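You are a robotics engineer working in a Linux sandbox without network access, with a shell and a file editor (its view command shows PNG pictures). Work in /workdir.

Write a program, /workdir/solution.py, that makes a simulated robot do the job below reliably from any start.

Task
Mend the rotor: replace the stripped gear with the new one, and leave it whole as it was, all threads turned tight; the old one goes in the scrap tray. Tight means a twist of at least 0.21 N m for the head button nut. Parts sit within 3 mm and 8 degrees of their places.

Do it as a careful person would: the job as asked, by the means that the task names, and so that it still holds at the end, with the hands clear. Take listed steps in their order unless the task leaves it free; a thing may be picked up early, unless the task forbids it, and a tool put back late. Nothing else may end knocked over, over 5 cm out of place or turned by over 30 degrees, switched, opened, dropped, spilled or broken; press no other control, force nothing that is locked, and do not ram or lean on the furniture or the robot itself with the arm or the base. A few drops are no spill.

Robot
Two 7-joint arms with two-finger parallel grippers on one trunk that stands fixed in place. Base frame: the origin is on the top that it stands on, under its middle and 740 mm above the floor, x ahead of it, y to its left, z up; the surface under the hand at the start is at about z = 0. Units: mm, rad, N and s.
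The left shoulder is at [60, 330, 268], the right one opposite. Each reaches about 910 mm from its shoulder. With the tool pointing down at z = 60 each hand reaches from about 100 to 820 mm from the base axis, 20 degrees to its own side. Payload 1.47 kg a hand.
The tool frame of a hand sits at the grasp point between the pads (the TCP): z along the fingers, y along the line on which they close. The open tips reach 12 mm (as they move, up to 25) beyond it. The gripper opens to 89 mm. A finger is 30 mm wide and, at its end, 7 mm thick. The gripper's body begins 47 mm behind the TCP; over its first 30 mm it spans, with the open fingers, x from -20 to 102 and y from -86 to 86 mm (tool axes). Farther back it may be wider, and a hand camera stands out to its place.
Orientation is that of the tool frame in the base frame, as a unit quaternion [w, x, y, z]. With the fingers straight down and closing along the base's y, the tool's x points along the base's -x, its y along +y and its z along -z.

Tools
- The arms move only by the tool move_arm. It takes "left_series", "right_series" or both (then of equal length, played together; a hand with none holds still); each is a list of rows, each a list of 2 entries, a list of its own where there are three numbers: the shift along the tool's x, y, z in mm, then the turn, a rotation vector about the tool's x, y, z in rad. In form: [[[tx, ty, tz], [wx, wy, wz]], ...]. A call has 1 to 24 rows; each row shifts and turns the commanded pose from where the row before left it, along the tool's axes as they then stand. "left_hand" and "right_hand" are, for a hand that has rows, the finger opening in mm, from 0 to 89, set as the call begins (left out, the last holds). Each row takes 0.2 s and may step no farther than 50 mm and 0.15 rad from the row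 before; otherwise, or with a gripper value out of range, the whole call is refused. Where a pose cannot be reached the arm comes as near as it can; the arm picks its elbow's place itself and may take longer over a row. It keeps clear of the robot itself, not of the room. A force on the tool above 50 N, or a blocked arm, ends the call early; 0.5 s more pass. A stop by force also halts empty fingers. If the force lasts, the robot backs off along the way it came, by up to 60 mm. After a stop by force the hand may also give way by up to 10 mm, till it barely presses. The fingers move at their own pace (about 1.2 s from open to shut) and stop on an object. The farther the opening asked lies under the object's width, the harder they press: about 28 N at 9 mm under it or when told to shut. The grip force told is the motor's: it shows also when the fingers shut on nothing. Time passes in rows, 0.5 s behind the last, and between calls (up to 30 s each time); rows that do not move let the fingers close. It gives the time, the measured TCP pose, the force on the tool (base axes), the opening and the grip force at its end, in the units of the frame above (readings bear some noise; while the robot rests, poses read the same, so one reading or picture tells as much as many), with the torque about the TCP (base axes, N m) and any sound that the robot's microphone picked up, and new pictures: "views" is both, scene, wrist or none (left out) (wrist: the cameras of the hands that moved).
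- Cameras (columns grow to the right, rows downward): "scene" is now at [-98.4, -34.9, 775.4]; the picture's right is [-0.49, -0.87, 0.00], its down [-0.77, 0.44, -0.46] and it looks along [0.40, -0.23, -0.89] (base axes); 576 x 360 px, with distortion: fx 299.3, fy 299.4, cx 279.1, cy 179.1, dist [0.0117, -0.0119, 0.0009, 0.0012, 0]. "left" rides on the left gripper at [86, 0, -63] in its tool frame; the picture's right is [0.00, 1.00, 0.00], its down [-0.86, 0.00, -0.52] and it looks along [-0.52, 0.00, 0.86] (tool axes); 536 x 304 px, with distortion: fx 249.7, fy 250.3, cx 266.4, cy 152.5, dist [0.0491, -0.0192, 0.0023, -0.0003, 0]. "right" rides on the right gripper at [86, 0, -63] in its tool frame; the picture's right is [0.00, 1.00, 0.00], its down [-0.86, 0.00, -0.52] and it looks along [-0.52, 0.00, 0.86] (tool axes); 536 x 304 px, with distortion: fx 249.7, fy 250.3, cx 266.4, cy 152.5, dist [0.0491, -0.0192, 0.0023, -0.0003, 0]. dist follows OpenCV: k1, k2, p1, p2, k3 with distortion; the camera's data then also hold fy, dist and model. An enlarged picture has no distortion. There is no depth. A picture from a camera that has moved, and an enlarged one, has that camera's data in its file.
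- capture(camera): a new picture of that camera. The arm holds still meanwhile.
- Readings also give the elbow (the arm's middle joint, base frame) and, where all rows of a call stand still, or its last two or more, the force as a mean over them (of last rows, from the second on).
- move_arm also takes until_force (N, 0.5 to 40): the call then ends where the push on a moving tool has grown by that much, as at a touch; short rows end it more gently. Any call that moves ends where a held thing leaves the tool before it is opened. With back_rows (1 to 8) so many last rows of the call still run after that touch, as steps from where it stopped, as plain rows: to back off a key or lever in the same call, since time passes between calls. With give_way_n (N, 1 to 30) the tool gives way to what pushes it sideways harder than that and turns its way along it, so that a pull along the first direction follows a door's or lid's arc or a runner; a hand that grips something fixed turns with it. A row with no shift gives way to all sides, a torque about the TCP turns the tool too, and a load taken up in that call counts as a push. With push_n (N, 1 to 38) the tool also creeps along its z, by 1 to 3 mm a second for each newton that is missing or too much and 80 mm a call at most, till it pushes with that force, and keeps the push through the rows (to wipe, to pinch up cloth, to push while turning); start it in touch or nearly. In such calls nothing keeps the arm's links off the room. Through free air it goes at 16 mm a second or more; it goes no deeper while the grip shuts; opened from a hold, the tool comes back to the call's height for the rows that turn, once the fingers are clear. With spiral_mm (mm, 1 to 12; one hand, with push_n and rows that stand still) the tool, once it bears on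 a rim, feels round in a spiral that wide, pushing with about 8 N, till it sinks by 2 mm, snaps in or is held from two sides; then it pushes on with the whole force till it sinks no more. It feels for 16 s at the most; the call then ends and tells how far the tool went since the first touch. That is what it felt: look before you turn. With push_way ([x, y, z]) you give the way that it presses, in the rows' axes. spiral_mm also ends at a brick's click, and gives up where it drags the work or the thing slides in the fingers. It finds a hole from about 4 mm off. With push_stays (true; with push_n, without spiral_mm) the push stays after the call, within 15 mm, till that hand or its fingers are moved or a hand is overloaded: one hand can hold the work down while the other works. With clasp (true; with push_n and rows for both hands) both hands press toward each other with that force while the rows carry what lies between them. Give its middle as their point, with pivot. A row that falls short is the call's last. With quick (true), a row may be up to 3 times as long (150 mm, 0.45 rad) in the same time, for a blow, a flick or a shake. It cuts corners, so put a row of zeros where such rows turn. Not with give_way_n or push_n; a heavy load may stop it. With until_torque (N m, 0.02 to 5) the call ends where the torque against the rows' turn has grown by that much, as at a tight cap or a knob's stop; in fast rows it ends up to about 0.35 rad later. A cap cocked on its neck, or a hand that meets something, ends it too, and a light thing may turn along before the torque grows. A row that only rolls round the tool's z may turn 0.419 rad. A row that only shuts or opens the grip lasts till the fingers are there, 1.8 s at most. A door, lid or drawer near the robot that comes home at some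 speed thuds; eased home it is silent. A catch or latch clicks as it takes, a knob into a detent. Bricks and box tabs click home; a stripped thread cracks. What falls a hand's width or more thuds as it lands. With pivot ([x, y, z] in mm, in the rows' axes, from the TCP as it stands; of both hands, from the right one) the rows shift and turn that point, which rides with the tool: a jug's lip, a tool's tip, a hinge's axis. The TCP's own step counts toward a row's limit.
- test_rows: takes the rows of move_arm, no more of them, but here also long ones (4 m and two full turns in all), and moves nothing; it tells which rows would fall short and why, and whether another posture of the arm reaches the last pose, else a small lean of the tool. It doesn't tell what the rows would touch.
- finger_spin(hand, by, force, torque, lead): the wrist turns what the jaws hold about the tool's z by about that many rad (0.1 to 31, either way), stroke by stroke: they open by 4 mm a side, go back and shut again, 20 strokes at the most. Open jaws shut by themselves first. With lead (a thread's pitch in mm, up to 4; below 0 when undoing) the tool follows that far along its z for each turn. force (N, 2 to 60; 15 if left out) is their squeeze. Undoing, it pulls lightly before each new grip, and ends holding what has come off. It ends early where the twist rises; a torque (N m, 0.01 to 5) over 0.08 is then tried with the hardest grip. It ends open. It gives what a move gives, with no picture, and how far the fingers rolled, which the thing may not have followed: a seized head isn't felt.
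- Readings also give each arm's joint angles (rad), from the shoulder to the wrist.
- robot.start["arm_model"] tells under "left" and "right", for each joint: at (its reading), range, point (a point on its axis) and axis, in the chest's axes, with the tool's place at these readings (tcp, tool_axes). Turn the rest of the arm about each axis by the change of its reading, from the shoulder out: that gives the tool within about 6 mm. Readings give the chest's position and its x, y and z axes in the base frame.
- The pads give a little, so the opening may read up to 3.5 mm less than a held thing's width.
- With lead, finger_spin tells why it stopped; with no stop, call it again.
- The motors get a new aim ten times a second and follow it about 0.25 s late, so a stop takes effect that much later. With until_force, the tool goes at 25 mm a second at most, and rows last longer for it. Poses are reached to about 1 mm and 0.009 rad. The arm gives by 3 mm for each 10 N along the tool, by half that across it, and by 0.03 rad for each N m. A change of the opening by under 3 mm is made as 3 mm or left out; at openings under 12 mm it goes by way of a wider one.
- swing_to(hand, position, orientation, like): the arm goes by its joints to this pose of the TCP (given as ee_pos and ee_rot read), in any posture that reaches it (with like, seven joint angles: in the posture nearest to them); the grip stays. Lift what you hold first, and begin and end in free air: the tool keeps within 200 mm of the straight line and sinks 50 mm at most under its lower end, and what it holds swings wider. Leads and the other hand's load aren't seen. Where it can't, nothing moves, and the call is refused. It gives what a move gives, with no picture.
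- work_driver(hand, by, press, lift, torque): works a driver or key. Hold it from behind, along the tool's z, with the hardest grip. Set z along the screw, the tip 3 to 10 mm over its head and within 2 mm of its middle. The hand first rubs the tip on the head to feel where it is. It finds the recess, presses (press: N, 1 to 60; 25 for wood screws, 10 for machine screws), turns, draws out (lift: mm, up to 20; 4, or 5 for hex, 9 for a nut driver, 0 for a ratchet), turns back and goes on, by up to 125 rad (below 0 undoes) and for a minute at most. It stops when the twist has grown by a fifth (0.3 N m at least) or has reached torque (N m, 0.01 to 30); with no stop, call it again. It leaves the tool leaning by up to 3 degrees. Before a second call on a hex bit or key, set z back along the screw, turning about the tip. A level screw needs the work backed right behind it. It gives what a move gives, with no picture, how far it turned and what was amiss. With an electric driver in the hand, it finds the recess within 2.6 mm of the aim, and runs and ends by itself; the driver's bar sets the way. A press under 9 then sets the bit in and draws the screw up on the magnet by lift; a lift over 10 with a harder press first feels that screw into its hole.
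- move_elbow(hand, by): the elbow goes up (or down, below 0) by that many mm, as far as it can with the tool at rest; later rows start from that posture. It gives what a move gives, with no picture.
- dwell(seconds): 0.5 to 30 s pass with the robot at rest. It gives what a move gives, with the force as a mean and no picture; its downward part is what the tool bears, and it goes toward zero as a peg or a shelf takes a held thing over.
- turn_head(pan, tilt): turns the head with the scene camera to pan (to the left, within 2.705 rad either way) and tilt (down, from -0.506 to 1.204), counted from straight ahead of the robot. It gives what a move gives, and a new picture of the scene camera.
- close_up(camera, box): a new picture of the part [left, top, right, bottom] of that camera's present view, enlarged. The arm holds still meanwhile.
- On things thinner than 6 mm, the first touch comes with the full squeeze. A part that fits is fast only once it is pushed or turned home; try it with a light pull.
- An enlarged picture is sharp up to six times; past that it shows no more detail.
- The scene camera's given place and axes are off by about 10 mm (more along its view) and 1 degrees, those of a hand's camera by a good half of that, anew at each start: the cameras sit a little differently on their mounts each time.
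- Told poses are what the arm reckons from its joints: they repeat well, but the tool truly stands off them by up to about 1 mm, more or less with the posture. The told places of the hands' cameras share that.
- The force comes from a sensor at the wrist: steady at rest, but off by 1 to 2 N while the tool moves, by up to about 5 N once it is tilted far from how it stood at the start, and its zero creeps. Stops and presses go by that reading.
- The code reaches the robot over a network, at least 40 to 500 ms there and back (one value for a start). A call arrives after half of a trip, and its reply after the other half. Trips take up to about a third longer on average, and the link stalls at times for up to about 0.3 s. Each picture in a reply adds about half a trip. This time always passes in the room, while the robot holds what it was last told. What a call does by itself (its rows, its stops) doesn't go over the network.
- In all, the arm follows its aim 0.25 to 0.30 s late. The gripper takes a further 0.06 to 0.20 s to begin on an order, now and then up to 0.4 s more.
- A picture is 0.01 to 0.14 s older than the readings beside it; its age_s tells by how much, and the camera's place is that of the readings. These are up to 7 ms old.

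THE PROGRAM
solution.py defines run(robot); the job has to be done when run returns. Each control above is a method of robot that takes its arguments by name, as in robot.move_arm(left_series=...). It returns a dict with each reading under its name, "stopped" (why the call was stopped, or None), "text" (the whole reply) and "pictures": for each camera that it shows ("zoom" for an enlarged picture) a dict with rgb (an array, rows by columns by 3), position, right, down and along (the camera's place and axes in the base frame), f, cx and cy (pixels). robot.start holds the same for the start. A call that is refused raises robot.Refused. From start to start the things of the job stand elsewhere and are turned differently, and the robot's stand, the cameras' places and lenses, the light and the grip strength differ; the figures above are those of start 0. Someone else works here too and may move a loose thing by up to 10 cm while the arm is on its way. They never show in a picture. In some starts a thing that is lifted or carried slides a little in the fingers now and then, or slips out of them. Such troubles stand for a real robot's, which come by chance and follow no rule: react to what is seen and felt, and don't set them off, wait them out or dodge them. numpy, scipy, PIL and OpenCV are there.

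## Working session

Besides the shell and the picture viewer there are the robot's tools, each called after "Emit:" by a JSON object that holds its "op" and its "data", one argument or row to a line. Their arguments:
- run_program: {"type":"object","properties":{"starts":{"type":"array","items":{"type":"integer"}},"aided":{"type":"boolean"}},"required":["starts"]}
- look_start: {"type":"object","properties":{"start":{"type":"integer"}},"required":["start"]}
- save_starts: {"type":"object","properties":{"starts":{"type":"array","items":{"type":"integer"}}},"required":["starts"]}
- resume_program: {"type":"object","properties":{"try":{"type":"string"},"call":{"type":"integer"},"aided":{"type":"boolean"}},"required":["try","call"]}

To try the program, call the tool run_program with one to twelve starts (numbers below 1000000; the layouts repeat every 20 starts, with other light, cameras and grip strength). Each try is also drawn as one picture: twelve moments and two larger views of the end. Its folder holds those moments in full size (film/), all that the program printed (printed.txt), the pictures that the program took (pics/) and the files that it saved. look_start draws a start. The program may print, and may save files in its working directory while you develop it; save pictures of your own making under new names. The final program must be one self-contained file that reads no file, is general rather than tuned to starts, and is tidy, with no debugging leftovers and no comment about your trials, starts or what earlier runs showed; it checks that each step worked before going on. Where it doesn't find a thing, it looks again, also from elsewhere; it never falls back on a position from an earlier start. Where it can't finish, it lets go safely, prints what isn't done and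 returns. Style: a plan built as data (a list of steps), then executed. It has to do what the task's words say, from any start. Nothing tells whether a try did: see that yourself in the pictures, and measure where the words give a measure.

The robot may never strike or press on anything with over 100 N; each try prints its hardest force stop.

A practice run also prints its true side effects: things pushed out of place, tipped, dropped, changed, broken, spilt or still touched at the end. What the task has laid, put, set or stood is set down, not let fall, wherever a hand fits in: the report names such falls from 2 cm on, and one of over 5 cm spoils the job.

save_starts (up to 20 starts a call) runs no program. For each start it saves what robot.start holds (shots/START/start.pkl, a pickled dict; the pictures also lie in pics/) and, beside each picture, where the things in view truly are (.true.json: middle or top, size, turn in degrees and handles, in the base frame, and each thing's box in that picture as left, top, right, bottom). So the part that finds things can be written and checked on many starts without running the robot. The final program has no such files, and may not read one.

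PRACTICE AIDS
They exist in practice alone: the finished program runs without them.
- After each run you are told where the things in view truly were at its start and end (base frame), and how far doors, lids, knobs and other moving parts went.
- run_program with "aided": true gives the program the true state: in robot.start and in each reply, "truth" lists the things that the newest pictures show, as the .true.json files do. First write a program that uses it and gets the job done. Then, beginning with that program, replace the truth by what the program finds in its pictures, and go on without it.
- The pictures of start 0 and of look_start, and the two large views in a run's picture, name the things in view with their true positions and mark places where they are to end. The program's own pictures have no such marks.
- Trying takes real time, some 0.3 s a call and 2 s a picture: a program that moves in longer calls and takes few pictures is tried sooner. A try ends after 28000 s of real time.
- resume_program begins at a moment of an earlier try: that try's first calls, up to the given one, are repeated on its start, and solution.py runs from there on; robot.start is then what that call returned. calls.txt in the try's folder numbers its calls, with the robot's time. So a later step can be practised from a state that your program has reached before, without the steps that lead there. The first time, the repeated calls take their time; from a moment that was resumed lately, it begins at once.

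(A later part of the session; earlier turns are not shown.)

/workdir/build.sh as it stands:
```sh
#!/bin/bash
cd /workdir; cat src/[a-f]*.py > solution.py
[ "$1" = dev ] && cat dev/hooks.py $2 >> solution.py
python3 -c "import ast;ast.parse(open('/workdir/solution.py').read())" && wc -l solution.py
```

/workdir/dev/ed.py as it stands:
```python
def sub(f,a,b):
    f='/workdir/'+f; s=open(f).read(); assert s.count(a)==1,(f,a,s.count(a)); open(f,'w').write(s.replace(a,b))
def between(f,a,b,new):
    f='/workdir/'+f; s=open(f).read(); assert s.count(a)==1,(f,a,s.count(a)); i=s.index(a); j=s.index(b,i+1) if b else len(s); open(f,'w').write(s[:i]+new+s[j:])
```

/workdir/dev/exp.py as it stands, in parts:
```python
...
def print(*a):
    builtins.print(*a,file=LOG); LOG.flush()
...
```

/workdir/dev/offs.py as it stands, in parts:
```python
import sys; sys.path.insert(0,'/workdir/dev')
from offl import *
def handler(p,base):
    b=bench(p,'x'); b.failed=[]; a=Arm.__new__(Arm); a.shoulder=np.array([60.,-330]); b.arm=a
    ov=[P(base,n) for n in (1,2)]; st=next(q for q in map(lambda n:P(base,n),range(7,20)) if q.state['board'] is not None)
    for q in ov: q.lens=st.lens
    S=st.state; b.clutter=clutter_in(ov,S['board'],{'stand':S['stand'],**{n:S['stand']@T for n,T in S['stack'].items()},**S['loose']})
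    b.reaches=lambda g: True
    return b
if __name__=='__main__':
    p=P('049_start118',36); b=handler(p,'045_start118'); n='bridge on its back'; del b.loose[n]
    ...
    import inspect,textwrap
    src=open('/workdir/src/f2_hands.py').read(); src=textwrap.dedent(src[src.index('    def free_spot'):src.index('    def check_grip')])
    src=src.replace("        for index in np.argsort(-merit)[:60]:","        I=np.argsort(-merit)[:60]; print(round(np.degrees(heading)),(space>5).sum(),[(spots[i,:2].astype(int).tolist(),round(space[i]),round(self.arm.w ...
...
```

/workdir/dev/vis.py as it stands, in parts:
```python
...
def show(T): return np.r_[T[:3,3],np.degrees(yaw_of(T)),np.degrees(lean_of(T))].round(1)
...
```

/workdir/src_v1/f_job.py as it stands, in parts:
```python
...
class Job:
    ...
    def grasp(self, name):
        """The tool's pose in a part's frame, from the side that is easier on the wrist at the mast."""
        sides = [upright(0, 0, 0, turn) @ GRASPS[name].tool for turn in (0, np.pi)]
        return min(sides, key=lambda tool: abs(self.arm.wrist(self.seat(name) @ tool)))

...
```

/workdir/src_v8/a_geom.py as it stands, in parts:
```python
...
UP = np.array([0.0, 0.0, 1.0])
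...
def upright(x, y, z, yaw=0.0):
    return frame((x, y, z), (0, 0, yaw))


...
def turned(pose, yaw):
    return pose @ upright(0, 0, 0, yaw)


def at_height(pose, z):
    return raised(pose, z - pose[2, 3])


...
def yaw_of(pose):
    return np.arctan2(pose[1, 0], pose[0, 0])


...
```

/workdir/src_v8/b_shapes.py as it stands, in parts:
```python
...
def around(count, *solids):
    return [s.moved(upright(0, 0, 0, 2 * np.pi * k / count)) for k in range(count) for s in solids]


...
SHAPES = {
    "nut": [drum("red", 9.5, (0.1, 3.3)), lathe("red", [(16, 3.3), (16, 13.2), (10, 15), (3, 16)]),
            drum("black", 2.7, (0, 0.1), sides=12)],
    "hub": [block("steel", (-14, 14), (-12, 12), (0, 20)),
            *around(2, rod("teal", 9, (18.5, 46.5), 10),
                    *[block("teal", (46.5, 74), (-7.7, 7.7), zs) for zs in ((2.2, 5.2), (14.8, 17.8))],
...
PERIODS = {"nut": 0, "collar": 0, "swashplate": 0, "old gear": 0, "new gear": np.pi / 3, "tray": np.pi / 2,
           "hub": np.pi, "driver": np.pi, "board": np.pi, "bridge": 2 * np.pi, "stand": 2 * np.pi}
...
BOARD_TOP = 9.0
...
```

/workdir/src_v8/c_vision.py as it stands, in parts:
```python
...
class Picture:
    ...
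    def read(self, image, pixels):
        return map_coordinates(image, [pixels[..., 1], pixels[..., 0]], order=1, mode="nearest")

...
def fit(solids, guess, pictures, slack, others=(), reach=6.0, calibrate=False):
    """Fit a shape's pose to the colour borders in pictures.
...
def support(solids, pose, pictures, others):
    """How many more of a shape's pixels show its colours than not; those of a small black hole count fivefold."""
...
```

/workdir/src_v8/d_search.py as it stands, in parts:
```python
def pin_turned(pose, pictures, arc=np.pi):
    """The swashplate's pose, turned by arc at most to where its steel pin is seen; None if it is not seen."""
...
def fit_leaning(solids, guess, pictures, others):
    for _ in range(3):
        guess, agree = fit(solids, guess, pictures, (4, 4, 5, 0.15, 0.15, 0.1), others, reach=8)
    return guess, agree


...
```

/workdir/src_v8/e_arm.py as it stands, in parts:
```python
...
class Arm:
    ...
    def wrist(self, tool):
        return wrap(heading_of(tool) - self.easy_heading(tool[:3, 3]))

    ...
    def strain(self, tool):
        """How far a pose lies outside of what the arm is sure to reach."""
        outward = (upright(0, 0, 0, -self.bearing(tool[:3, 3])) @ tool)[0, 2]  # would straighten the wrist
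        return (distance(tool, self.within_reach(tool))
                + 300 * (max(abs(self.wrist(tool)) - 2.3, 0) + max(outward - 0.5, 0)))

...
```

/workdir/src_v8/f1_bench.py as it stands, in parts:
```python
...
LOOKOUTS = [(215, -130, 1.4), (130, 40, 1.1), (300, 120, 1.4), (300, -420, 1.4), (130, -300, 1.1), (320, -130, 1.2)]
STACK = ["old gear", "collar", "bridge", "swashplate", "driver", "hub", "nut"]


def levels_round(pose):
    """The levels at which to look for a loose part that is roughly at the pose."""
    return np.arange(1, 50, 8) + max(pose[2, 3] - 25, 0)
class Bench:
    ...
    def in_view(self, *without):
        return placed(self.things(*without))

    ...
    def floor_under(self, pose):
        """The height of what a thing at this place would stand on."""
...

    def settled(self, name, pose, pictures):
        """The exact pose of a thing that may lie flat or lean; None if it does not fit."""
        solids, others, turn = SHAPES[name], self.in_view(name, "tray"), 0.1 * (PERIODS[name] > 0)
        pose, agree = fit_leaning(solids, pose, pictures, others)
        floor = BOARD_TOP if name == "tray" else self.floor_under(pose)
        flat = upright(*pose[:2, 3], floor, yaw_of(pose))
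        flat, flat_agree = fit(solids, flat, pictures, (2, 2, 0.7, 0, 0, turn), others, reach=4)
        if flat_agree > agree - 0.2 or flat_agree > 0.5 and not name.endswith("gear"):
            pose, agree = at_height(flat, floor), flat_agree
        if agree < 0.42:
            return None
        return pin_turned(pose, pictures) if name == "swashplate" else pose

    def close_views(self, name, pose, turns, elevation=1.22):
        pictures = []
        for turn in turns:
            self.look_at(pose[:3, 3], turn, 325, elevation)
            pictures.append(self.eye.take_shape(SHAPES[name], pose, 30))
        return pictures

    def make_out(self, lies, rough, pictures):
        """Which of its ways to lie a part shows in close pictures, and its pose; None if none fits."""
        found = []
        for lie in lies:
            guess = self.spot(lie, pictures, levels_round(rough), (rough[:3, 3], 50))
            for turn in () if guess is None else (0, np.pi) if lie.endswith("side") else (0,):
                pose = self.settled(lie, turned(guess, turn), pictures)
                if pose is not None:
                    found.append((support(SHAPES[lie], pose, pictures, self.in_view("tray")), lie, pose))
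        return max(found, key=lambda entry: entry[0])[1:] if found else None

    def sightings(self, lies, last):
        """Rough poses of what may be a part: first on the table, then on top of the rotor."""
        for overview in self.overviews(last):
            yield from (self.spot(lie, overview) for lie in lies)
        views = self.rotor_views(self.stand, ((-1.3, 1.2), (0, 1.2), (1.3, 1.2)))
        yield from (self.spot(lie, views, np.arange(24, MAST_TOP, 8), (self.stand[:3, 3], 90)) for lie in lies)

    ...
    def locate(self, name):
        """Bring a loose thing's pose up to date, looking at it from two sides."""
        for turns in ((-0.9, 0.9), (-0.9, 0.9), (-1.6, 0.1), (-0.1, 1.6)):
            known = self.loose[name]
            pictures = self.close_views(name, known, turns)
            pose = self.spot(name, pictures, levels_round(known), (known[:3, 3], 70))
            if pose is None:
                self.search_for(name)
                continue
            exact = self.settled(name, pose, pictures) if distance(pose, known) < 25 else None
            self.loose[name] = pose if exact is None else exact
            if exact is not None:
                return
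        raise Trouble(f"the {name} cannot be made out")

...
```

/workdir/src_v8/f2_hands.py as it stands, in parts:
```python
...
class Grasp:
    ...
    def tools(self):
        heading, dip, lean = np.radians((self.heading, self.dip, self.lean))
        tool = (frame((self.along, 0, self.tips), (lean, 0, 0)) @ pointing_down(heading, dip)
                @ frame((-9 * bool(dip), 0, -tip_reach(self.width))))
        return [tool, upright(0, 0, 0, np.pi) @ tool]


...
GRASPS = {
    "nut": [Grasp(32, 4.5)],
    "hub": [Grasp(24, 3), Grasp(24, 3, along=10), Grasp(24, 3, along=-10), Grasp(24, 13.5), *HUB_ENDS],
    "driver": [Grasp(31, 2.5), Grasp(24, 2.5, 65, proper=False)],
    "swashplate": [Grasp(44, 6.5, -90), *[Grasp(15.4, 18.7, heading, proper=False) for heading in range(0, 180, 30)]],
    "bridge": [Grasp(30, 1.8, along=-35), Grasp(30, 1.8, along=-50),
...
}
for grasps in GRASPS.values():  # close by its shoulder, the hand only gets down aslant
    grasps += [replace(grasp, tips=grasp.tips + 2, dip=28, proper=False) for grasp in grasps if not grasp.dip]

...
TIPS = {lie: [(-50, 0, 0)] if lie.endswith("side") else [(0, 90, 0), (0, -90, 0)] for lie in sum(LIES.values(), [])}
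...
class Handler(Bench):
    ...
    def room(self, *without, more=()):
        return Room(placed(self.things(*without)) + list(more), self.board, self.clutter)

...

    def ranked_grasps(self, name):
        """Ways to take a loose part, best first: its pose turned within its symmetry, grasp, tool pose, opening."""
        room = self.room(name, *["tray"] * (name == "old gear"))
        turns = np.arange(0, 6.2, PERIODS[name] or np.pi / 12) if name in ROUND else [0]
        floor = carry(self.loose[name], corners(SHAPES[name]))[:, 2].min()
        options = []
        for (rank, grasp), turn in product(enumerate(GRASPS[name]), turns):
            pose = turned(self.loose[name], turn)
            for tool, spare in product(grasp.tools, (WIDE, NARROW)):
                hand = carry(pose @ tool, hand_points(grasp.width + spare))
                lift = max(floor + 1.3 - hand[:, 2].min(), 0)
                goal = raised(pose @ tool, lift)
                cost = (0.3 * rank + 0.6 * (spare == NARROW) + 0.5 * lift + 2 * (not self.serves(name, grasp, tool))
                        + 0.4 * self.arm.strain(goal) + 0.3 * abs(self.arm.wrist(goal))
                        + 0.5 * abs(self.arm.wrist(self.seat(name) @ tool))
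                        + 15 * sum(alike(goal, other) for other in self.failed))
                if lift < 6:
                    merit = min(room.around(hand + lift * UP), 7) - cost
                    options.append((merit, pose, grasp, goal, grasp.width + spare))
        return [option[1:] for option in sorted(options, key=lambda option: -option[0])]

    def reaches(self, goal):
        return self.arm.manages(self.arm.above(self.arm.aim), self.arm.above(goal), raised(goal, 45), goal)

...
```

```bash
cd /workdir && cat > dev/ranks.py <<'E'
import sys; sys.path.insert(0,'/workdir/dev')
from offs import *
import textwrap
def ranks(run,n,name,top=12,pose=None,key=None):
    p=P(run,n); b=handler(p,run)
    if pose is not None:
        for k in list(b.loose):
            if k.startswith(name.split(' on its')[0]): del b.loose[k]
        b.loose[name]=pose
    src=open('/workdir/src/f2_hands.py').read(); src=textwrap.dedent(src[src.index('    def ranked_grasps'):src.index('    def reaches')])
    src=src.replace("options.append((merit, pose, grasp, goal, grasp.width + spare))","options.append((merit,room.around(hand + lift * UP),lift,self.arm.strain(goal),self.arm.wrist(goal),spare,grasp,goal))").replace("return [option[1:] for option in","return [option for option in")
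    exec(src,globals()); R=ranked_grasps(b,name); print(run,n,name,show(b.loose[name]),len(R))
    if key: R=sorted(R,key=key)
    for m,r,l,s,w,sp,g,T in R[:top]: print('  merit %.1f room %.1f lift %.1f strain %.0f wrist %.1f spare %d'%(m,r,l,s,w,sp),'w%g h%g d%g a%g'%(g.width,g.heading,g.dip,g.along),show(T))
if __name__=='__main__':
    ranks('056_start156',37,'bridge',32)
    ranks('056_start151',69,'collar',10,pose=upright(316,-67,24,0))
E
python3 dev/ranks.py
```

```text
056_start156 37 bridge [ 330.8 -149.1   39.3   -5.    30.2] 28
  merit -7.0 room -2.8 lift 0.0 strain 0 wrist -0.6 spare 14 w30 h0 d0 a28 [ 313.4 -136.7   71.8   -5.   149.8]
  merit -8.5 room -4.0 lift 0.0 strain 0 wrist -0.6 spare 14 w30 h0 d0 a45 [ 297.4 -135.3   77.4   -5.   149.8]
  merit -8.7 room -4.0 lift 0.0 strain 0 wrist -0.6 spare 8 w30 h0 d0 a28 [ 313.4 -136.7   71.8   -5.   149.8]
  merit -9.6 room -4.0 lift 0.0 strain 0 wrist -0.6 spare 14 w30 h0 d28 a45 [ 302.2 -134.4   78.9  -20.3  127.5]
  merit -9.9 room -4.0 lift 0.0 strain 0 wrist -0.6 spare 8 w30 h0 d28 a28 [ 318.1 -135.8   73.4  -20.3  127.5]
  merit -10.7 room -5.7 lift 0.0 strain 0 wrist -0.6 spare 8 w30 h0 d0 a45 [ 297.4 -135.3   77.4   -5.   149.8]
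  merit -11.0 room -5.7 lift 0.0 strain 0 wrist -0.6 spare 14 w30 h0 d28 a28 [ 318.1 -135.8   73.4  -20.3  127.5]
  merit -11.9 room -5.7 lift 0.0 strain 0 wrist -0.6 spare 8 w30 h0 d28 a45 [ 302.2 -134.4   78.9  -20.3  127.5]
  merit -28.1 room -2.8 lift 0.0 strain 60 wrist 2.5 spare 14 w30 h0 d0 a-50 [ 292.7 -134.9   79.   175.   149.8]
  merit -29.9 room -4.0 lift 0.0 strain 60 wrist 2.5 spare 8 w30 h0 d0 a-50 [ 292.7 -134.9   79.   175.   149.8]
  merit -31.6 room -2.8 lift 0.0 strain 70 wrist 2.5 spare 14 w30 h0 d0 a-35 [ 306.8 -136.2   74.1  175.   149.8]
  merit -32.0 room -4.0 lift 0.0 strain 57 wrist 2.5 spare 8 w30 h0 d28 a-50 [ 290.2 -133.4   83.1 -174.1  156.6]
  merit -33.0 room -5.7 lift 0.0 strain 57 wrist 2.5 spare 14 w30 h0 d28 a-50 [ 290.2 -133.4   83.1 -174.1  156.6]
  merit -33.4 room -4.0 lift 0.0 strain 70 wrist 2.5 spare 8 w30 h0 d0 a-35 [ 306.8 -136.2   74.1  175.   149.8]
  merit -35.0 room -4.0 lift 0.0 strain 67 wrist 2.5 spare 14 w30 h0 d28 a-35 [ 304.3 -134.6   78.2 -174.1  156.6]
  merit -37.2 room -5.7 lift 0.0 strain 67 wrist 2.5 spare 8 w30 h0 d28 a-35 [ 304.3 -134.6   78.2 -174.1  156.6]
  merit -37.4 room -34.0 lift 0.0 strain 0 wrist -0.5 spare 14 w30 h0 d0 a-35 [ 372.7 -141.9   51.    -5.   149.8]
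  merit -38.0 room -34.0 lift 0.0 strain 0 wrist -0.5 spare 8 w30 h0 d0 a-35 [ 372.7 -141.9   51.    -5.   149.8]
  merit -43.1 room 2.0 lift 0.0 strain 104 wrist 2.6 spare 14 w30 h0 d0 a28 [ 366.1 -141.4   53.3  175.   149.8]
  merit -43.7 room 2.0 lift 0.0 strain 104 wrist 2.6 spare 8 w30 h0 d0 a28 [ 366.1 -141.4   53.3  175.   149.8]
  merit -44.5 room 4.0 lift 0.0 strain 111 wrist 2.7 spare 14 w30 h0 d0 a45 [ 382.1 -142.8   47.8  175.   149.8]
  merit -45.1 room 4.0 lift 0.0 strain 111 wrist 2.7 spare 8 w30 h0 d0 a45 [ 382.1 -142.8   47.8  175.   149.8]
  merit -49.4 room -4.0 lift 0.0 strain 101 wrist 2.6 spare 14 w30 h0 d28 a28 [ 363.6 -139.8   57.5 -174.1  156.6]
  merit -50.0 room -4.0 lift 0.0 strain 101 wrist 2.6 spare 8 w30 h0 d28 a28 [ 363.6 -139.8   57.5 -174.1  156.6]
  merit -50.9 room -2.0 lift 0.0 strain 109 wrist 2.7 spare 14 w30 h0 d28 a45 [ 379.6 -141.2   51.9 -174.1  156.6]
  merit -51.5 room -2.0 lift 0.0 strain 109 wrist 2.7 spare 8 w30 h0 d28 a45 [ 379.6 -141.2   51.9 -174.1  156.6]
  merit -54.0 room -50.0 lift 0.5 strain 0 wrist -0.5 spare 14 w30 h0 d0 a-50 [ 386.8 -143.2   46.6   -5.   149.8]
  merit -54.3 room -50.0 lift 0.0 strain 0 wrist -0.5 spare 8 w30 h0 d0 a-50 [ 386.8 -143.2   46.1   -5.   149.8]
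056_start151 69 collar [316. -67.  24.   0.   0.] 288
  merit -2.4 room -2.0 lift 0.0 strain 0 wrist 0.2 spare 14 w21 h-90 d32 a0 [318.9 -62.   55.1  60.  148. ]
  merit -3.3 room -2.8 lift 0.0 strain 0 wrist 0.5 spare 14 w21 h-90 d32 a0 [317.5 -61.4  55.1  75.  148. ]
  merit -3.8 room -2.8 lift 0.0 strain 0 wrist 0.2 spare 8 w21 h-90 d32 a0 [318.9 -62.   55.1  60.  148. ]
  merit -5.0 room -4.5 lift 0.0 strain 0 wrist 0.8 spare 14 w21 h-90 d32 a0 [316.  -61.2  55.1  90.  148. ]
  merit -5.0 room -4.0 lift 0.0 strain 0 wrist 0.5 spare 8 w21 h-90 d32 a0 [317.5 -61.4  55.1  75.  148. ]
  merit -5.0 room -4.0 lift 0.0 strain 0 wrist -0.5 spare 8 w21 h-90 d32 a0 [321.6 -65.5  55.1  15.  148. ]
  merit -5.1 room -4.0 lift 0.0 strain 0 wrist -0.8 spare 8 w21 h-90 d32 a0 [321.8 -67.   55.1   0.  148. ]
  merit -5.3 room -2.0 lift 0.0 strain 0 wrist 0.2 spare 14 w21 h-90 d32 a0 [318.9 -62.   55.1  60.  148. ]
  merit -5.4 room -4.5 lift 0.0 strain 0 wrist -0.0 spare 8 w21 h-90 d32 a0 [320.1 -62.9  55.1  45.  148. ]
  merit -5.4 room -4.0 lift 0.0 strain 0 wrist 1.8 spare 8 w21 h-90 d32 a0 [311.  -64.1  55.1 150.  148. ]
```

```bash
cd /workdir && awk '/INJECT /{n++} n>=3' runs/056_start151/log.txt | grep -E -A6 "> settled collar" | grep -E "> settled|fit|support" | sed 's/^ *//; s/  */ /g; s/d\[.*->//' | awk '/> settled/{if(s)print s; s=$0; sub(/\[.*/,"",s); k=0; next} /^fit/{k++; if(k>=3) s=s" | "$4" "$5$6" "$7" "$8" "$9" "$10" "$11} /^support/{s=s" SUP "$0} END{print s}' | cut -c1-190 | head -24; grep -n "INJECT " runs/056_start151/log.txt runs/056_start156/log.txt | cut -c1-150; cat dev/mkres.py dev/again.txt
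```

```text
> settled collar  | 0.76 [316.1-67.8 25.6 177.5 1.2]   | 0.75 [315.9-68. 25. 177.5 0. ]  SUP support ['collar'] 6762 [315.9 -68. 23.7 177.5 0. ]
> settled collar on its side  | 0.49 [315.6 -67.7 26.1 -177.5 1.8]  | 0.42 [315.2 -68.3 24. -177.5 0. ]
> settled collar on its side  | 0.49 [315.6-67.7 26.1 2.5 1.8]   | 0.42 [315.2-68.3 24. 2.5 0. ] 
> settled collar  | 0.71 [315.7-70.4 27.4 177. 15. ]  | 0.42 [315.-68.7 24.1 177. 0. ] 
> settled collar  | 0.71 [315.9-67.7 25.4 177.4 1.7]   | 0.71 [315.9-67.9 25. 177.4 0. ]  SUP support ['collar'] 6094 [315.9 -67.9 23.7 177.4 0. ]
> settled collar on its side  | 0.52 [315.6 -67.9 25.9 -179.5 1. ] | 0.48 [315.1-68.2 24.2 179.7 0. ]  SUP support ['collar on its side'] 6716 [315.1 -68.2 23.7 179.7 0. ]
> settled collar on its side  | 0.53 [315.7-67.9 26. 0.4 0.4]   | 0.47 [315.1-68.2 24.2 -0.4 0. ]  SUP support ['collar on its side'] 6722 [315.1 -68.2 23.7 -0.4 0. ]
> settled collar on its side  | 0.56 [315.2-67.1 25.2 -16. 6.1]   | 0.50 [314.9-68.5 24. -14.7 0. ] 
> settled collar  | 0.69 [315.7-68. 25.3 178.6 1.5]   | 0.73 [315.8-68. 25. 178.6 0. ]  SUP support ['collar'] 6688 [315.8 -68. 23.7 178.6 0. ]
> settled collar on its side  | 0.49 [318.5-69.6 23.9 60.5 12.4]   | 0.41 [315.8-68.3 23.5 60.6 0. ] 
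> settled collar on its side  | 0.49 [318.5 -69.6 23.9 -119.5 12.4]  | 0.41 [315.8 -68.3 23.5 -119.4 0. ]
> settled collar  | 0.76 [313.2 -67.1 27.8 -179.5 16.1]  | 0.41 [314.4 -68.4 24. -179.5 0. ]
> settled collar  | 0.73 [315.7 -67.8 25.6 -179.2 1.2]  | 0.73 [315.6 -68. 25. -179.2 0. ] SUP support ['collar'] 6433 [ 315.6 -68. 23.7 -179.2 0. ]
> settled collar on its side  | 0.47 [318.5-69.9 24.2 58.7 13.4]   | 0.39 [316.-68. 23.5 59.2 0. ] 
> settled collar on its side  | 0.47 [318.5 -69.9 24.2 -121.3 13.4]  | 0.39 [316. -68. 23.5 -120.8 0. ]
> settled collar  | 0.73 [315.3-70.4 27.4 180. 15.3]   | 0.46 [315.1-68.8 24.3 180. 0. ] 
> settled collar  | 0.73 [315.9 -67.5 25.5 -178.9 1.8]  | 0.74 [315.8 -67.8 25. -178.9 0. ] SUP support ['collar'] 6514 [ 315.8 -67.8 23.7 -178.9 0. ]
> settled collar  | 0.78 [313.1 -66.5 28.1 -178. 19.5]  | 0.40 [314.4 -68.3 23.9 -178. 0. ]
> settled collar  | 0.74 [315.8 -67.6 25.4 -177.8 0.6]  | 0.78 [315.8 -67.7 25. -177.8 0. ] SUP support ['collar'] 6976 [ 315.8 -67.7 23.7 -177.8 0. ]
> settled collar on its side  | 0.49 [318.6-69.7 24.3 60.7 13.6]   | 0.43 [315.9-68.1 23.5 60.8 0. ]  SUP support ['collar on its side'] 7188 [315.9 -68.1 23.7 60.8 0. ]
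> settled collar on its side  | 0.49 [318.6 -69.7 24.3 -119.3 13.6]  | 0.43 [315.9 -68.1 23.5 -119.2 0. ] SUP support ['collar on its side'] 7188 [ 315.9 -68.1 23.7 -119.2 0. ]
> settled collar on its side  | 0.55 [316.3-68.1 28.4 74.4 3.6]   | 0.53 [314.6-68.3 23.8 74.3 0. ] 
> settled collar  | 0.73 [317.1 -67.5 25.7 -177.1 2.1]  | 0.71 [316.8 -67.9 25.1 -177.1 0. ] SUP support ['collar'] 6273 [ 316.8 -67.9 23.7 -177.1 0. ]
> settled collar on its side  | 0.51 [317.-67.7 26.1 0.6 0.6]   | 0.43 [316.-68.2 24. -0.1 0. ]  SUP support ['collar on its side'] 6913 [316. -68.2 23.7 -0.1 0. ]
runs/056_start151/log.txt:299:   INJECT ('nut', 'set_aside') carry_to [ 362.5   50.9   49.4 -123.9    0.1]
runs/056_start151/log.txt:705:   INJECT ('collar', 'set_aside') carry_to [ 350.6 -229.   109.2  -41.     0.1]
runs/056_start151/log.txt:895:   INJECT ('collar', 'set_aside') carry_to [317.4 -69.5 147.5 172.5   0.4]
runs/056_start156/log.txt:146:   INJECT ('nut', 'set_aside') carry_to [ 263.4 -182.5  180.2  -29.3    0.4]
runs/056_start156/log.txt:411:   INJECT ('bridge', 'set_aside') carry_to [ 279.  -139.3  194.2  -94.2    0.1]
"""mkres.py RUN PIC 'python lines using job' : dev build that goes on from the state saved beside a picture"""
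import sys,pickle,base64,subprocess
run,pic,body=sys.argv[1],int(sys.argv[2]),sys.argv[3]
d=pickle.load(open(f'/workdir/runs/{run}/p{pic:03d}.pkl','rb'))
sys.path.insert(0,'/workdir/dev'); import vis,zlib
base=sys.argv[4] if len(sys.argv)>4 else run
ov=[vis.P(base,n) for n in (1,2)]; st=next(p for p in map(lambda n:vis.P(base,n),range(7,20)) if p.state['board'] is not None)
for p in ov: p.lens=st.lens
S=st.state; d['clutter']=vis.np.argwhere(vis.clutter_in(ov,S['board'],{'stand':S['stand'],**{n:S['stand']@T for n,T in S['stack'].items()},**S['loose']})).astype('int16'); print('clutter',len(d['clutter']))
blob=base64.b64encode(pickle.dumps({k:d[k] for k in('state','mount','gains','clutter')})).decode()
open('/workdir/dev/x_res.py','w').write(f'''
import base64 as _b64
def _run(robot):
    robot.start={{**robot.start,**robot.move_arm(right_series=[[[0,0,0],[0,0,0]]],views='wrist')}}
    d=_pk.loads(_b64.b64decode("{blob}")); job=Job(robot); _S.job=job
    for k,v in d['state'].items(): setattr(job,k,v)
    job.eye.lens.mount=d['mount']; job.eye.lens.gains=d['gains']; job.clutter=np.zeros(GRID.shape[:2],bool); job.clutter[tuple(d['clutter'].T)]=True
'''+''.join('    '+l+'\n' for l in body.split('\n')))
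subprocess.run(['/workdir/build.sh','dev','dev/x_res.py'])
first=[1]
def again(name):
    if first: first.pop(); raise Trouble('test')
    print(_S.raw[name]['centre'],_S.raw[name]['tilt']); getattr(job,STEP)(name)
job.again=again
```

```bash
cd /workdir && python3 - <<'E'
import sys; sys.path.insert(0,'dev')
from ed import *
between('src/f1_bench.py','    def settled(','    def close_views(','''    def settled(self, name, pose, pictures):
        """The exact pose of a thing that may lie flat or lean, or None if it does not fit; and how well it fits."""
        solids, others, turn = SHAPES[name], self.in_view(name, "tray"), 0.1 * (PERIODS[name] > 0)
        pose, agree = fit_leaning(solids, pose, pictures, others)
        floor = BOARD_TOP if name == "tray" else self.floor_under(pose)
        flat = upright(*pose[:2, 3], floor, yaw_of(pose))
        flat, flat_agree = fit(solids, flat, pictures, (2, 2, 0.7, 0, 0, turn), others, reach=4)
        enough = SURELY_FLAT.get(name, 0.5)
        if flat_agree > min(agree - 0.2, enough):
            pose, agree = at_height(flat, floor), flat_agree
        if agree < min(0.42, enough):
            return None, agree
        return pin_turned(pose, pictures) if name == "swashplate" else pose, agree

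''')
sub('src/f1_bench.py','''"hub", "nut"]

''','''"hub", "nut"]
# How well a thing has to fit lying flat for a better fit with a lean not to count.
SURELY_FLAT = {"collar": 0.35, "old gear": 1.0, "new gear": 1.0}

''')
sub('src/f1_bench.py','''                pose = self.settled(lie, turned(guess, turn), pictures)
                if pose is not None:
                    found.append((support(SHAPES[lie], pose, pictures, self.in_view("tray")), lie, pose))''','''                pose, agree = self.settled(lie, turned(guess, turn), pictures)
                if pose is not None:
                    found.append((support(SHAPES[lie], pose, pictures, self.in_view("tray")) * (1 + agree), lie, pose))''')
sub('src/f1_bench.py','''self.settled(name, pose, pictures) if distance''','''self.settled(name, pose, pictures)[0] if distance''')
sub('src/f2_hands.py','''-9 * bool(dip)''','''-9 * np.sign(dip)''')
sub('src/f2_hands.py','''for grasps in GRASPS.values():  # close by its shoulder, the hand only gets down aslant
    grasps += [replace(grasp, tips=grasp.tips + 2, dip=28, proper=False) for grasp in grasps if not grasp.dip]''','''for grasps in GRASPS.values():  # close by its shoulder, or at a leaning part, the hand may only get in aslant
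    grasps += [replace(grasp, tips=grasp.tips + 2, dip=dip, proper=False)
               for dip in (28, -28) for grasp in grasps if not grasp.dip]''')
E
cat > /tmp/st3.py <<'E'
# from logs: would support*(1+agree) choose differently from support, and which is right?
import re,glob
n=0
for f in sorted(glob.glob('runs/0[3-9]*/log.txt')):
    L=open(f).read().split('\n'); tilt={}; cur=None
    for i,l in enumerate(L):
        s=l.strip()
        if s.startswith('~'):
            for m in re.finditer(r'([a-z ]+) \[[^\]]*\] tilt (-?\d+)',l): tilt[m.group(1).strip()]=int(m.group(2))
        if s.startswith('> make_out'): cur=[]
        m=re.match(r'> settled (.*?) \[',s)
        if m and cur is not None:
            fs=[re.search(r'agree ([\d.]+) .*-> \[(.*)\]',x) for x in L[i+1:i+5]]
            if all(fs): a=float(fs[2].group(1)); fl=float(fs[3].group(1)); ag=fl if fl>min(a-0.2,0.5) else a
        m=re.match(r"support \['(.*?)'\] (-?\d+)",s)
        if m and cur is not None: cur.append((m.group(1),int(m.group(2)),ag))
        if s.startswith('< make_out'):
            if cur:
                n+=1; a=max(cur,key=lambda c:c[1]); b=max(cur,key=lambda c:c[1]*(1+c[2])); t=tilt.get(a[0].split(' on its')[0])
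                want=None if t is None else '' if t<45 else 'side' if t<135 else 'back'
                ok=lambda c: (c[0].split(' on its ')+[''])[1]==want
                if a[0]!=b[0] or not ok(b): print(f.split('/')[1],'tilt',t,'old',a,ok(a),'new',b,ok(b))
            cur=None
print(n)
E
python3 /tmp/st3.py; python3 dev/ranks.py | head -6
```

```text
045_start114 tilt 152 old ('nut', 21340, 0.6) False new ('nut', 21340, 0.6) False
045_start114 tilt 152 old ('nut', 21448, 0.6) False new ('nut', 21448, 0.6) False
045_start114 tilt 152 old ('nut', 21113, 0.59) False new ('nut', 21113, 0.59) False
045_start114 tilt 152 old ('nut', 21410, 0.61) False new ('nut', 21410, 0.61) False
045_start114 tilt 152 old ('nut', 21342, 0.62) False new ('nut', 21342, 0.62) False
045_start114 tilt 152 old ('nut', 21432, 0.61) False new ('nut', 21432, 0.61) False
045_start114 tilt 152 old ('nut', 21439, 0.58) False new ('nut on its back', 18015, 0.95) True
045_start114 tilt 152 old ('nut', 21215, 0.6) False new ('nut on its back', 17710, 0.95) True
045_start117 tilt 178 old ('collar', 9826, 0.75) False new ('collar', 9826, 0.75) False
045_start117 tilt 178 old ('collar', 7640, 0.79) False new ('collar', 7640, 0.79) False
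045_start117 tilt 178 old ('collar', 11526, 0.74) False new ('collar', 11526, 0.74) False
045_start117 tilt 178 old ('collar', 8356, 0.81) False new ('collar', 8356, 0.81) False
045_start117 tilt 178 old ('collar', 7204, 0.75) False new ('collar', 7204, 0.75) False
045_start117 tilt 178 old ('collar', 11592, 0.74) False new ('collar', 11592, 0.74) False
045_start117 tilt 178 old ('collar', 8235, 0.78) False new ('collar', 8235, 0.78) False
045_start117 tilt 178 old ('collar', 7372, 0.78) False new ('collar', 7372, 0.78) False
045_start117 tilt 178 old ('collar', 11862, 0.83) False new ('collar', 11862, 0.83) False
045_start117 tilt 178 old ('collar', 8428, 0.84) False new ('collar', 8428, 0.84) False
045_start117 tilt 178 old ('collar', 7163, 0.82) False new ('collar', 7163, 0.82) False
045_start118 tilt 157 old ('bridge', 55153, 0.61) False new ('bridge', 55153, 0.61) False
045_start118 tilt 156 old ('bridge', 47557, 0.67) False new ('bridge', 47557, 0.67) False
045_start118 tilt 157 old ('bridge', 45252, 0.63) False new ('bridge', 45252, 0.63) False
053_start114 tilt 152 old ('nut', 21280, 0.59) False new ('nut', 21280, 0.59) False
053_start114 tilt 152 old ('nut', 21324, 0.58) False new ('nut', 21324, 0.58) False
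053_start114 tilt 152 old ('nut', 21325, 0.6) False new ('nut', 21325, 0.6) False
054_start124 tilt 0 old ('hub', 27495, 0.85) True new ('hub on its back', 27283, 0.87) False
054_start129 tilt 180 old ('collar', 7540, 0.81) False new ('collar', 7540, 0.81) False
056_start147 tilt 180 old ('collar', 7300, 0.85) False new ('collar', 7300, 0.85) False
056_start147 tilt 0 old ('hub', 23174, 0.84) True new ('hub on its back', 23032, 0.86) False
056_start151 tilt 0 old ('collar on its side', 6722, 0.47) False new ('collar', 6094, 0.71) True
056_start151 tilt 0 old ('collar on its side', 7188, 0.43) False new ('collar', 6976, 0.78) True
056_start151 tilt 0 old ('collar on its side', 6913, 0.43) False new ('collar', 6273, 0.71) True
056_start151 tilt 0 old ('collar on its side', 6890, 0.45) False new ('collar', 6363, 0.7) True
056_start151 tilt 0 old ('collar on its side', 6812, 0.44) False new ('collar', 6249, 0.7) True
168
056_start156 37 bridge [ 330.8 -149.1   39.3   -5.    30.2] 44
  merit -1.8 room 4.0 lift 0.0 strain 0 wrist -0.5 spare 14 w30 h0 d-28 a-35 [ 370.2 -140.4   55.1    5.9  156.6]
  merit -2.4 room 4.0 lift 0.0 strain 0 wrist -0.5 spare 8 w30 h0 d-28 a-35 [ 370.2 -140.4   55.1    5.9  156.6]
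  merit -7.0 room -2.8 lift 0.0 strain 0 wrist -0.6 spare 14 w30 h0 d0 a28 [ 313.4 -136.7   71.8   -5.   149.8]
  merit -8.5 room -4.0 lift 0.0 strain 0 wrist -0.6 spare 14 w30 h0 d0 a45 [ 297.4 -135.3   77.4   -5.   149.8]
  merit -8.5 room -2.0 lift 0.0 strain 0 wrist -0.6 spare 14 w30 h0 d-28 a28 [ 310.9 -135.2   75.9    5.9  156.6]
```

```bash
cd /workdir && sed -i 's/b=max(cur,key=lambda c:c\[1\]\*(1+c\[2\]))/b=max((c for c in cur if c[2]>max(x[2] for x in cur)-0.2),key=lambda c:c[1])/' /tmp/st3.py && sed -i "s/                if a\[0\]!=b\[0\] or not ok(b): print/                if a[0].startswith('hub'): H.append((f.split('\/')[1],t,[(c[0][-4:],c[1],c[2]) for c in cur if 'side' not in c[0]]))\n                if a[0]!=b[0]: print/; s/^n=0/n=0; H=[]/" /tmp/st3.py && echo "[print(h) for h in H if h[1] is not None and not 45<h[1]<135]" >> /tmp/st3.py && python3 /tmp/st3.py
```

```text
045_start114 tilt 152 old ('nut', 21439, 0.58) False new ('nut on its back', 18015, 0.95) True
045_start114 tilt 152 old ('nut', 21215, 0.6) False new ('nut on its back', 17710, 0.95) True
056_start151 tilt 0 old ('collar on its side', 6722, 0.47) False new ('collar', 6094, 0.71) True
056_start151 tilt 0 old ('collar on its side', 7188, 0.43) False new ('collar', 6976, 0.78) True
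056_start151 tilt 0 old ('collar on its side', 6913, 0.43) False new ('collar', 6273, 0.71) True
056_start151 tilt 0 old ('collar on its side', 6890, 0.45) False new ('collar', 6363, 0.7) True
056_start151 tilt 0 old ('collar on its side', 6812, 0.44) False new ('collar', 6249, 0.7) True
168
('045_start116', 0, [('hub', 23476, 0.84), ('back', 23401, 0.84)])
('054_start124', 0, [('hub', 27495, 0.85), ('back', 27283, 0.87)])
('056_start143', 180, [('hub', 21639, 0.76), ('back', 22200, 0.86)])
('056_start143', 180, [('hub', 18973, 0.73), ('back', 19484, 0.84)])
('056_start143', 0, [('hub', 23394, 0.82), ('back', 23098, 0.82)])
('056_start143', 0, [('hub', 22374, 0.8), ('back', 22070, 0.8)])
('056_start147', 0, [('hub', 23174, 0.84), ('back', 23032, 0.86)])
```

```bash
cd /workdir && sed -i "s/-0.2),key=lambda c:c\[1\])/-0.2),key=lambda c:c[1]*(1.01 if ' on its' not in c[0] else 1))/; /^\[print(h)/d" /tmp/st3.py && python3 /tmp/st3.py | tail -9 && python3 - <<'E'
import sys; sys.path.insert(0,'dev')
from ed import *
between('src/f1_bench.py','''                if pose is not None:
                    found.append((support''','    def sightings(','''                if pose is not None:
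                    found.append((agree, lie, pose))
        best, others = max((agree for agree, _, _ in found), default=0), self.in_view("tray")
        found = [(support(SHAPES[lie], pose, pictures, others) * (0.99 if lie in TIPS else 1), lie, pose)
                 for agree, lie, pose in found if agree > best - 0.2]
        return max(found, key=lambda entry: entry[0])[1:] if found else None

''')
sub('src/f1_bench.py','(0.99 if lie in TIPS else 1)','(1.01 if lie == lies[0] else 1)')
sub('src/f1_bench.py','''        """Which of its ways to lie a part shows in close pictures, and its pose; None if none fits."""''','''        """Which of its ways to lie a part shows in close pictures (in doubt the first), and its pose; or None."""''')
E
sed -n '/def make_out/,/def sightings/p' src/f1_bench.py; grep -n -m3 -A3 "INJECT ('bridge'" runs/056_start156/log.txt | cut -c1-100; awk 'NR>411 && /pic |^ *#/' runs/056_start156/log.txt | head -8 | cut -c1-80;  awk 'NR>895 && /pic |^ *#/' runs/056_start151/log.txt | head -10 | cut -c1-80
```

```text
045_start114 tilt 152 old ('nut', 21439, 0.58) False new ('nut on its back', 18015, 0.95) True
045_start114 tilt 152 old ('nut', 21215, 0.6) False new ('nut on its back', 17710, 0.95) True
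056_start151 tilt 0 old ('collar on its side', 6722, 0.47) False new ('collar', 6094, 0.71) True
056_start151 tilt 0 old ('collar on its side', 7188, 0.43) False new ('collar', 6976, 0.78) True
056_start151 tilt 0 old ('collar on its side', 6913, 0.43) False new ('collar', 6273, 0.71) True
056_start151 tilt 0 old ('collar on its side', 6890, 0.45) False new ('collar', 6363, 0.7) True
056_start151 tilt 0 old ('collar on its side', 6812, 0.44) False new ('collar', 6249, 0.7) True
168
    def make_out(self, lies, rough, pictures):
        """Which of its ways to lie a part shows in close pictures (in doubt the first), and its pose; or None."""
        found = []
        for lie in lies:
            guess = self.spot(lie, pictures, levels_round(rough), (rough[:3, 3], 50))
            for turn in () if guess is None else (0, np.pi) if lie.endswith("side") else (0,):
                pose, agree = self.settled(lie, turned(guess, turn), pictures)
                if pose is not None:
                    found.append((agree, lie, pose))
        best, others = max((agree for agree, _, _ in found), default=0), self.in_view("tray")
        found = [(support(SHAPES[lie], pose, pictures, others) * (1.01 if lie == lies[0] else 1), lie, pose)
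                 for agree, lie, pose in found if agree > best - 0.2]
        return max(found, key=lambda entry: entry[0])[1:] if found else None

    def sightings(self, lies, last):
411:   INJECT ('bridge', 'set_aside') carry_to [ 279.  -139.3  194.2  -94.2    0.1]
412-   #165 t329.0 move_ n2 d[19.9  0.   0.1] w[ 0.    0.   -0.17] {'right_hand': 36.1} p[282.9,-85.
413-         ~ tail [ 264. -180.   34. -118.] tilt 2; bridge [ 335.9 -143.5    0.    -5. ] tilt 29; 
414-         DRIFT bridge [-29.8  46.8 194. ] tilt 29 yaw 80
   #165 t329.0 move_ n2 d[19.9  0.   0.1] w[ 0.    0.   -0.17] {'right_hand': 36
   #166 t330.3 move_ n1 d[0. 0. 0.] w[0. 0. 0.] {'right_hand': 19.1} p[282.9,-85
 #167 t331.8 move_ n4 d[0. 0. 0.] w[0. 0. 0.]  p[282.9,-85.2,220.9] F[0.1,-0.1,0
 #168 t332.7 move_ n1 d[  0.1   0.  -19.1] w[-0.  0.  0.]  p[282.7,-85.2,240.2] 
  #169 t336.5 move_ n16 d[-48.2  79.3 -26.6] w[-0.08  0.07  2.03]  p[300.2,-195.
  #170 t336.5 close_up 
     pic 25
  #171 t337.7 move_ n1 d[0 0 0] w[0 0 0] {'hand': 'right','by': 200} p[300.2,-19
   #276 t548.2 move_ n2 d[-3.1 -9.3 33. ] w[ 0.    0.   -0.07] {'right_hand': 26
   #277 t549.6 move_ n1 d[0. 0. 0.] w[0. 0. 0.] {'right_hand': 9.9} p[316.1,-60.
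 #278 t551.1 move_ n4 d[0. 0. 0.] w[0. 0. 0.]  p[316.0,-60.8,143.0] F[-0.3,0.3,0
 #279 t552.9 move_ n5 d[ -0.4   0.  -97. ] w[-0. -0. -0.]  p[315.5,-60.4,240.0] 
  #280 t555.0 move_ n3 d[ 40.3  87.7 -24.9] w[-0.01  0.08  0.28]  p[342.0,-152.0
  #281 t556.0 move_ n1 d[ 0.   0.9 -0. ] w[-0. -0.  0.]  p[341.4,-153.2,266.3] F
  #282 t556.0 close_up 
     pic 59
  #283 t557.4 move_ n1 d[0 0 0] w[0 0 0] {'hand': 'right','by': 200} p[341.4,-15
  #284 t561.1 move_ n15 d[ -3.1 -55.3  -0.3] w[ 0.15 -0.   -1.99]  p[302.4,-100.
```

```bash
cd /workdir && python3 dev/mkres.py 056_start156 25 "STEP='set_aside'
$(cat dev/again.txt)
print(job.attempt('again','bridge'), _S.raw['bridge'])"
```

```text
1840 solution.py
clutter 146
```

Emit:
{"op": "resume_program", "data": {
  "try": "056_start156",
  "call": 170,
  "aided": true
}}

```text
start 156: the program ran to its end; ended at 426 s after 52 calls; force stops 0; side effects: none; picture: runs/057_start156/film.png
truly, at the start (base frame, mm): mast stand middle [265.0, -180.0, 88.0], turned -116.0 degrees; tail drive gear middle [265.0, -180.0, 39.0], turned -116.0 degrees; new gear middle [158.0, 93.0, 20.0], turned 73.0 degrees; bearing bridge middle [276.0, -186.0, 96.0], turned -116.0 degrees; swashplate middle [275.0, -186.0, 105.0], turned -116.0 degrees; swash driver middle [265.0, -180.0, 124.0], turned -116.0 degrees; rotor hub middle [265.0, -180.0, 145.0], turned -116.0 degrees; head button nut middle [265.0, -180.0, 163.0], turned -116.0 degrees; stripped gear middle [265.0, -180.0, 54.0], turned -116.0 degrees; scrap top [320.0, -400.0, 13.0], turned -90.0 degrees; scrap tray middle [320.0, -400.0, 22.0], turned -90.0 degrees; rotor leaflet middle [554.0, -208.0, 133.0], turned -90.0 degrees; grey kit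 board middle [290.0, -140.0, 11.0], turned -90.0 degrees
truly, at the end (base frame, mm): mast stand middle [264.0, -181.0, 88.0], turned -116.0 degrees; tail drive gear middle [265.0, -180.0, 39.0], turned -119.0 degrees; new gear middle [158.0, 93.0, 20.0], turned 73.0 degrees; shaft collar middle [264.0, -181.0, 72.0], turned -119.0 degrees; bearing bridge middle [328.0, -18.0, 26.0], turned -45.0 degrees; swashplate middle [328.0, 77.0, 21.0], turned -45.0 degrees; swash driver middle [336.0, 141.0, 16.0], turned -165.0 degrees; rotor hub middle [391.0, 51.0, 19.0], turned -90.0 degrees; head button nut middle [392.0, 159.0, 17.0], turned 38.0 degrees; stripped gear middle [264.0, -181.0, 54.0], turned -119.0 degrees; scrap top [320.0, -400.0, 13.0], turned -90.0 degrees; grey kit board middle [290.0, -140.0, 11.0], turned -90.0 degrees; rotor leaflet middle [554.0, -208.0, 133.0], turned -90.0 degrees; scrap tray middle [320.0, -400.0, 22.0], turned -90.0 degrees; field tray middle [95.0, 530.0, 15.0], turned 0.0 degrees
again bridge: test
[337.0, -131.0, 48.0] 29
True {'name': 'bearing bridge', 'centre': [328.0, -18.0, 26.0], 'size': [152.0, 55.0, 34.0], 'yaw': -45.0, 'tilt': 0, 'foot_top_z': [9.0, 43.0]}
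t 425.7 calls 52 pics 16
```

```bash
cd /workdir && python3 dev/mkres.py 056_start151 59 "STEP='set_aside'
$(cat dev/again.txt)
print(job.attempt('again','collar'), _S.raw['collar'])"
```

```text
1840 solution.py
clutter 149
```

Emit:
{"op": "resume_program", "data": {
  "try": "056_start151",
  "call": 282,
  "aided": true
}}

```text
start 151: the program ran to its end; ended at 1038 s after 276 calls; force stops 1, the hardest at 50 N; side effects: none; picture: runs/058_start151/film.png
truly, at the start (base frame, mm): mast stand middle [305.0, -140.0, 88.0], turned -85.0 degrees; tail drive gear middle [305.0, -140.0, 39.0], turned -85.0 degrees; new gear middle [140.0, 61.0, 19.0], turned 170.0 degrees; bearing bridge middle [317.0, -139.0, 96.0], turned -85.0 degrees; swashplate middle [317.0, -139.0, 105.0], turned -85.0 degrees; swash driver middle [305.0, -140.0, 124.0], turned -85.0 degrees; rotor hub middle [305.0, -140.0, 145.0], turned -85.0 degrees; head button nut middle [305.0, -140.0, 163.0], turned -85.0 degrees; stripped gear middle [305.0, -140.0, 54.0], turned -85.0 degrees; rotor leaflet middle [557.0, -134.0, 133.0], turned -90.0 degrees; scrap tray middle [320.0, -400.0, 22.0], turned -90.0 degrees; grey kit board middle [290.0, -140.0, 11.0], turned -90.0 degrees
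truly, at the end (base frame, mm): mast stand middle [307.0, -141.0, 88.0], turned -87.0 degrees; tail drive gear middle [307.0, -142.0, 39.0], turned -85.0 degrees; new gear middle [140.0, 61.0, 19.0], turned 170.0 degrees; shaft collar middle [265.0, 202.0, 16.0], turned 126.0 degrees; bearing bridge middle [192.0, -82.0, 26.0], turned -90.0 degrees; swashplate middle [338.0, 16.0, 21.0], turned -45.0 degrees; swash driver middle [337.0, 140.0, 16.0], turned -150.0 degrees; rotor hub middle [396.0, 50.0, 19.0], turned -90.0 degrees; head button nut middle [390.0, 159.0, 17.0], turned 28.0 degrees; stripped gear middle [307.0, -142.0, 54.0], turned -84.0 degrees; grey kit board middle [290.0, -140.0, 11.0], turned -90.0 degrees; rotor leaflet middle [557.0, -134.0, 133.0], turned -90.0 degrees
again collar: test
[316.0, -67.0, 32.0] 0
again collar: the fingers did not get down to the collar
[316.0, -67.0, 32.0] 0
again collar: the fingers did not get down to the collar
[316.0, -67.0, 32.0] 0
again collar: the fingers did not get down to the collar
[316.0, -67.0, 32.0] 0
again collar: stopped in row 4 (right hand): the force on the tool passed its limit at 50 N (the readings are from after the stop); the commanded pose is now the measured one
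again collar: the fingers did not get down to the collar
[316.0, -67.0, 32.0] 0
again collar: the fingers did not get down to the collar
[316.0, -67.0, 32.0] 0
True {'name': 'shaft collar', 'centre': [265.0, 202.0, 16.0], 'size': [21.0, 21.0, 14.0], 'yaw': 126.0, 'tilt': 0, 'foot_top_z': [9.0, 23.0]}
t 1037.3 calls 276 pics 79
```

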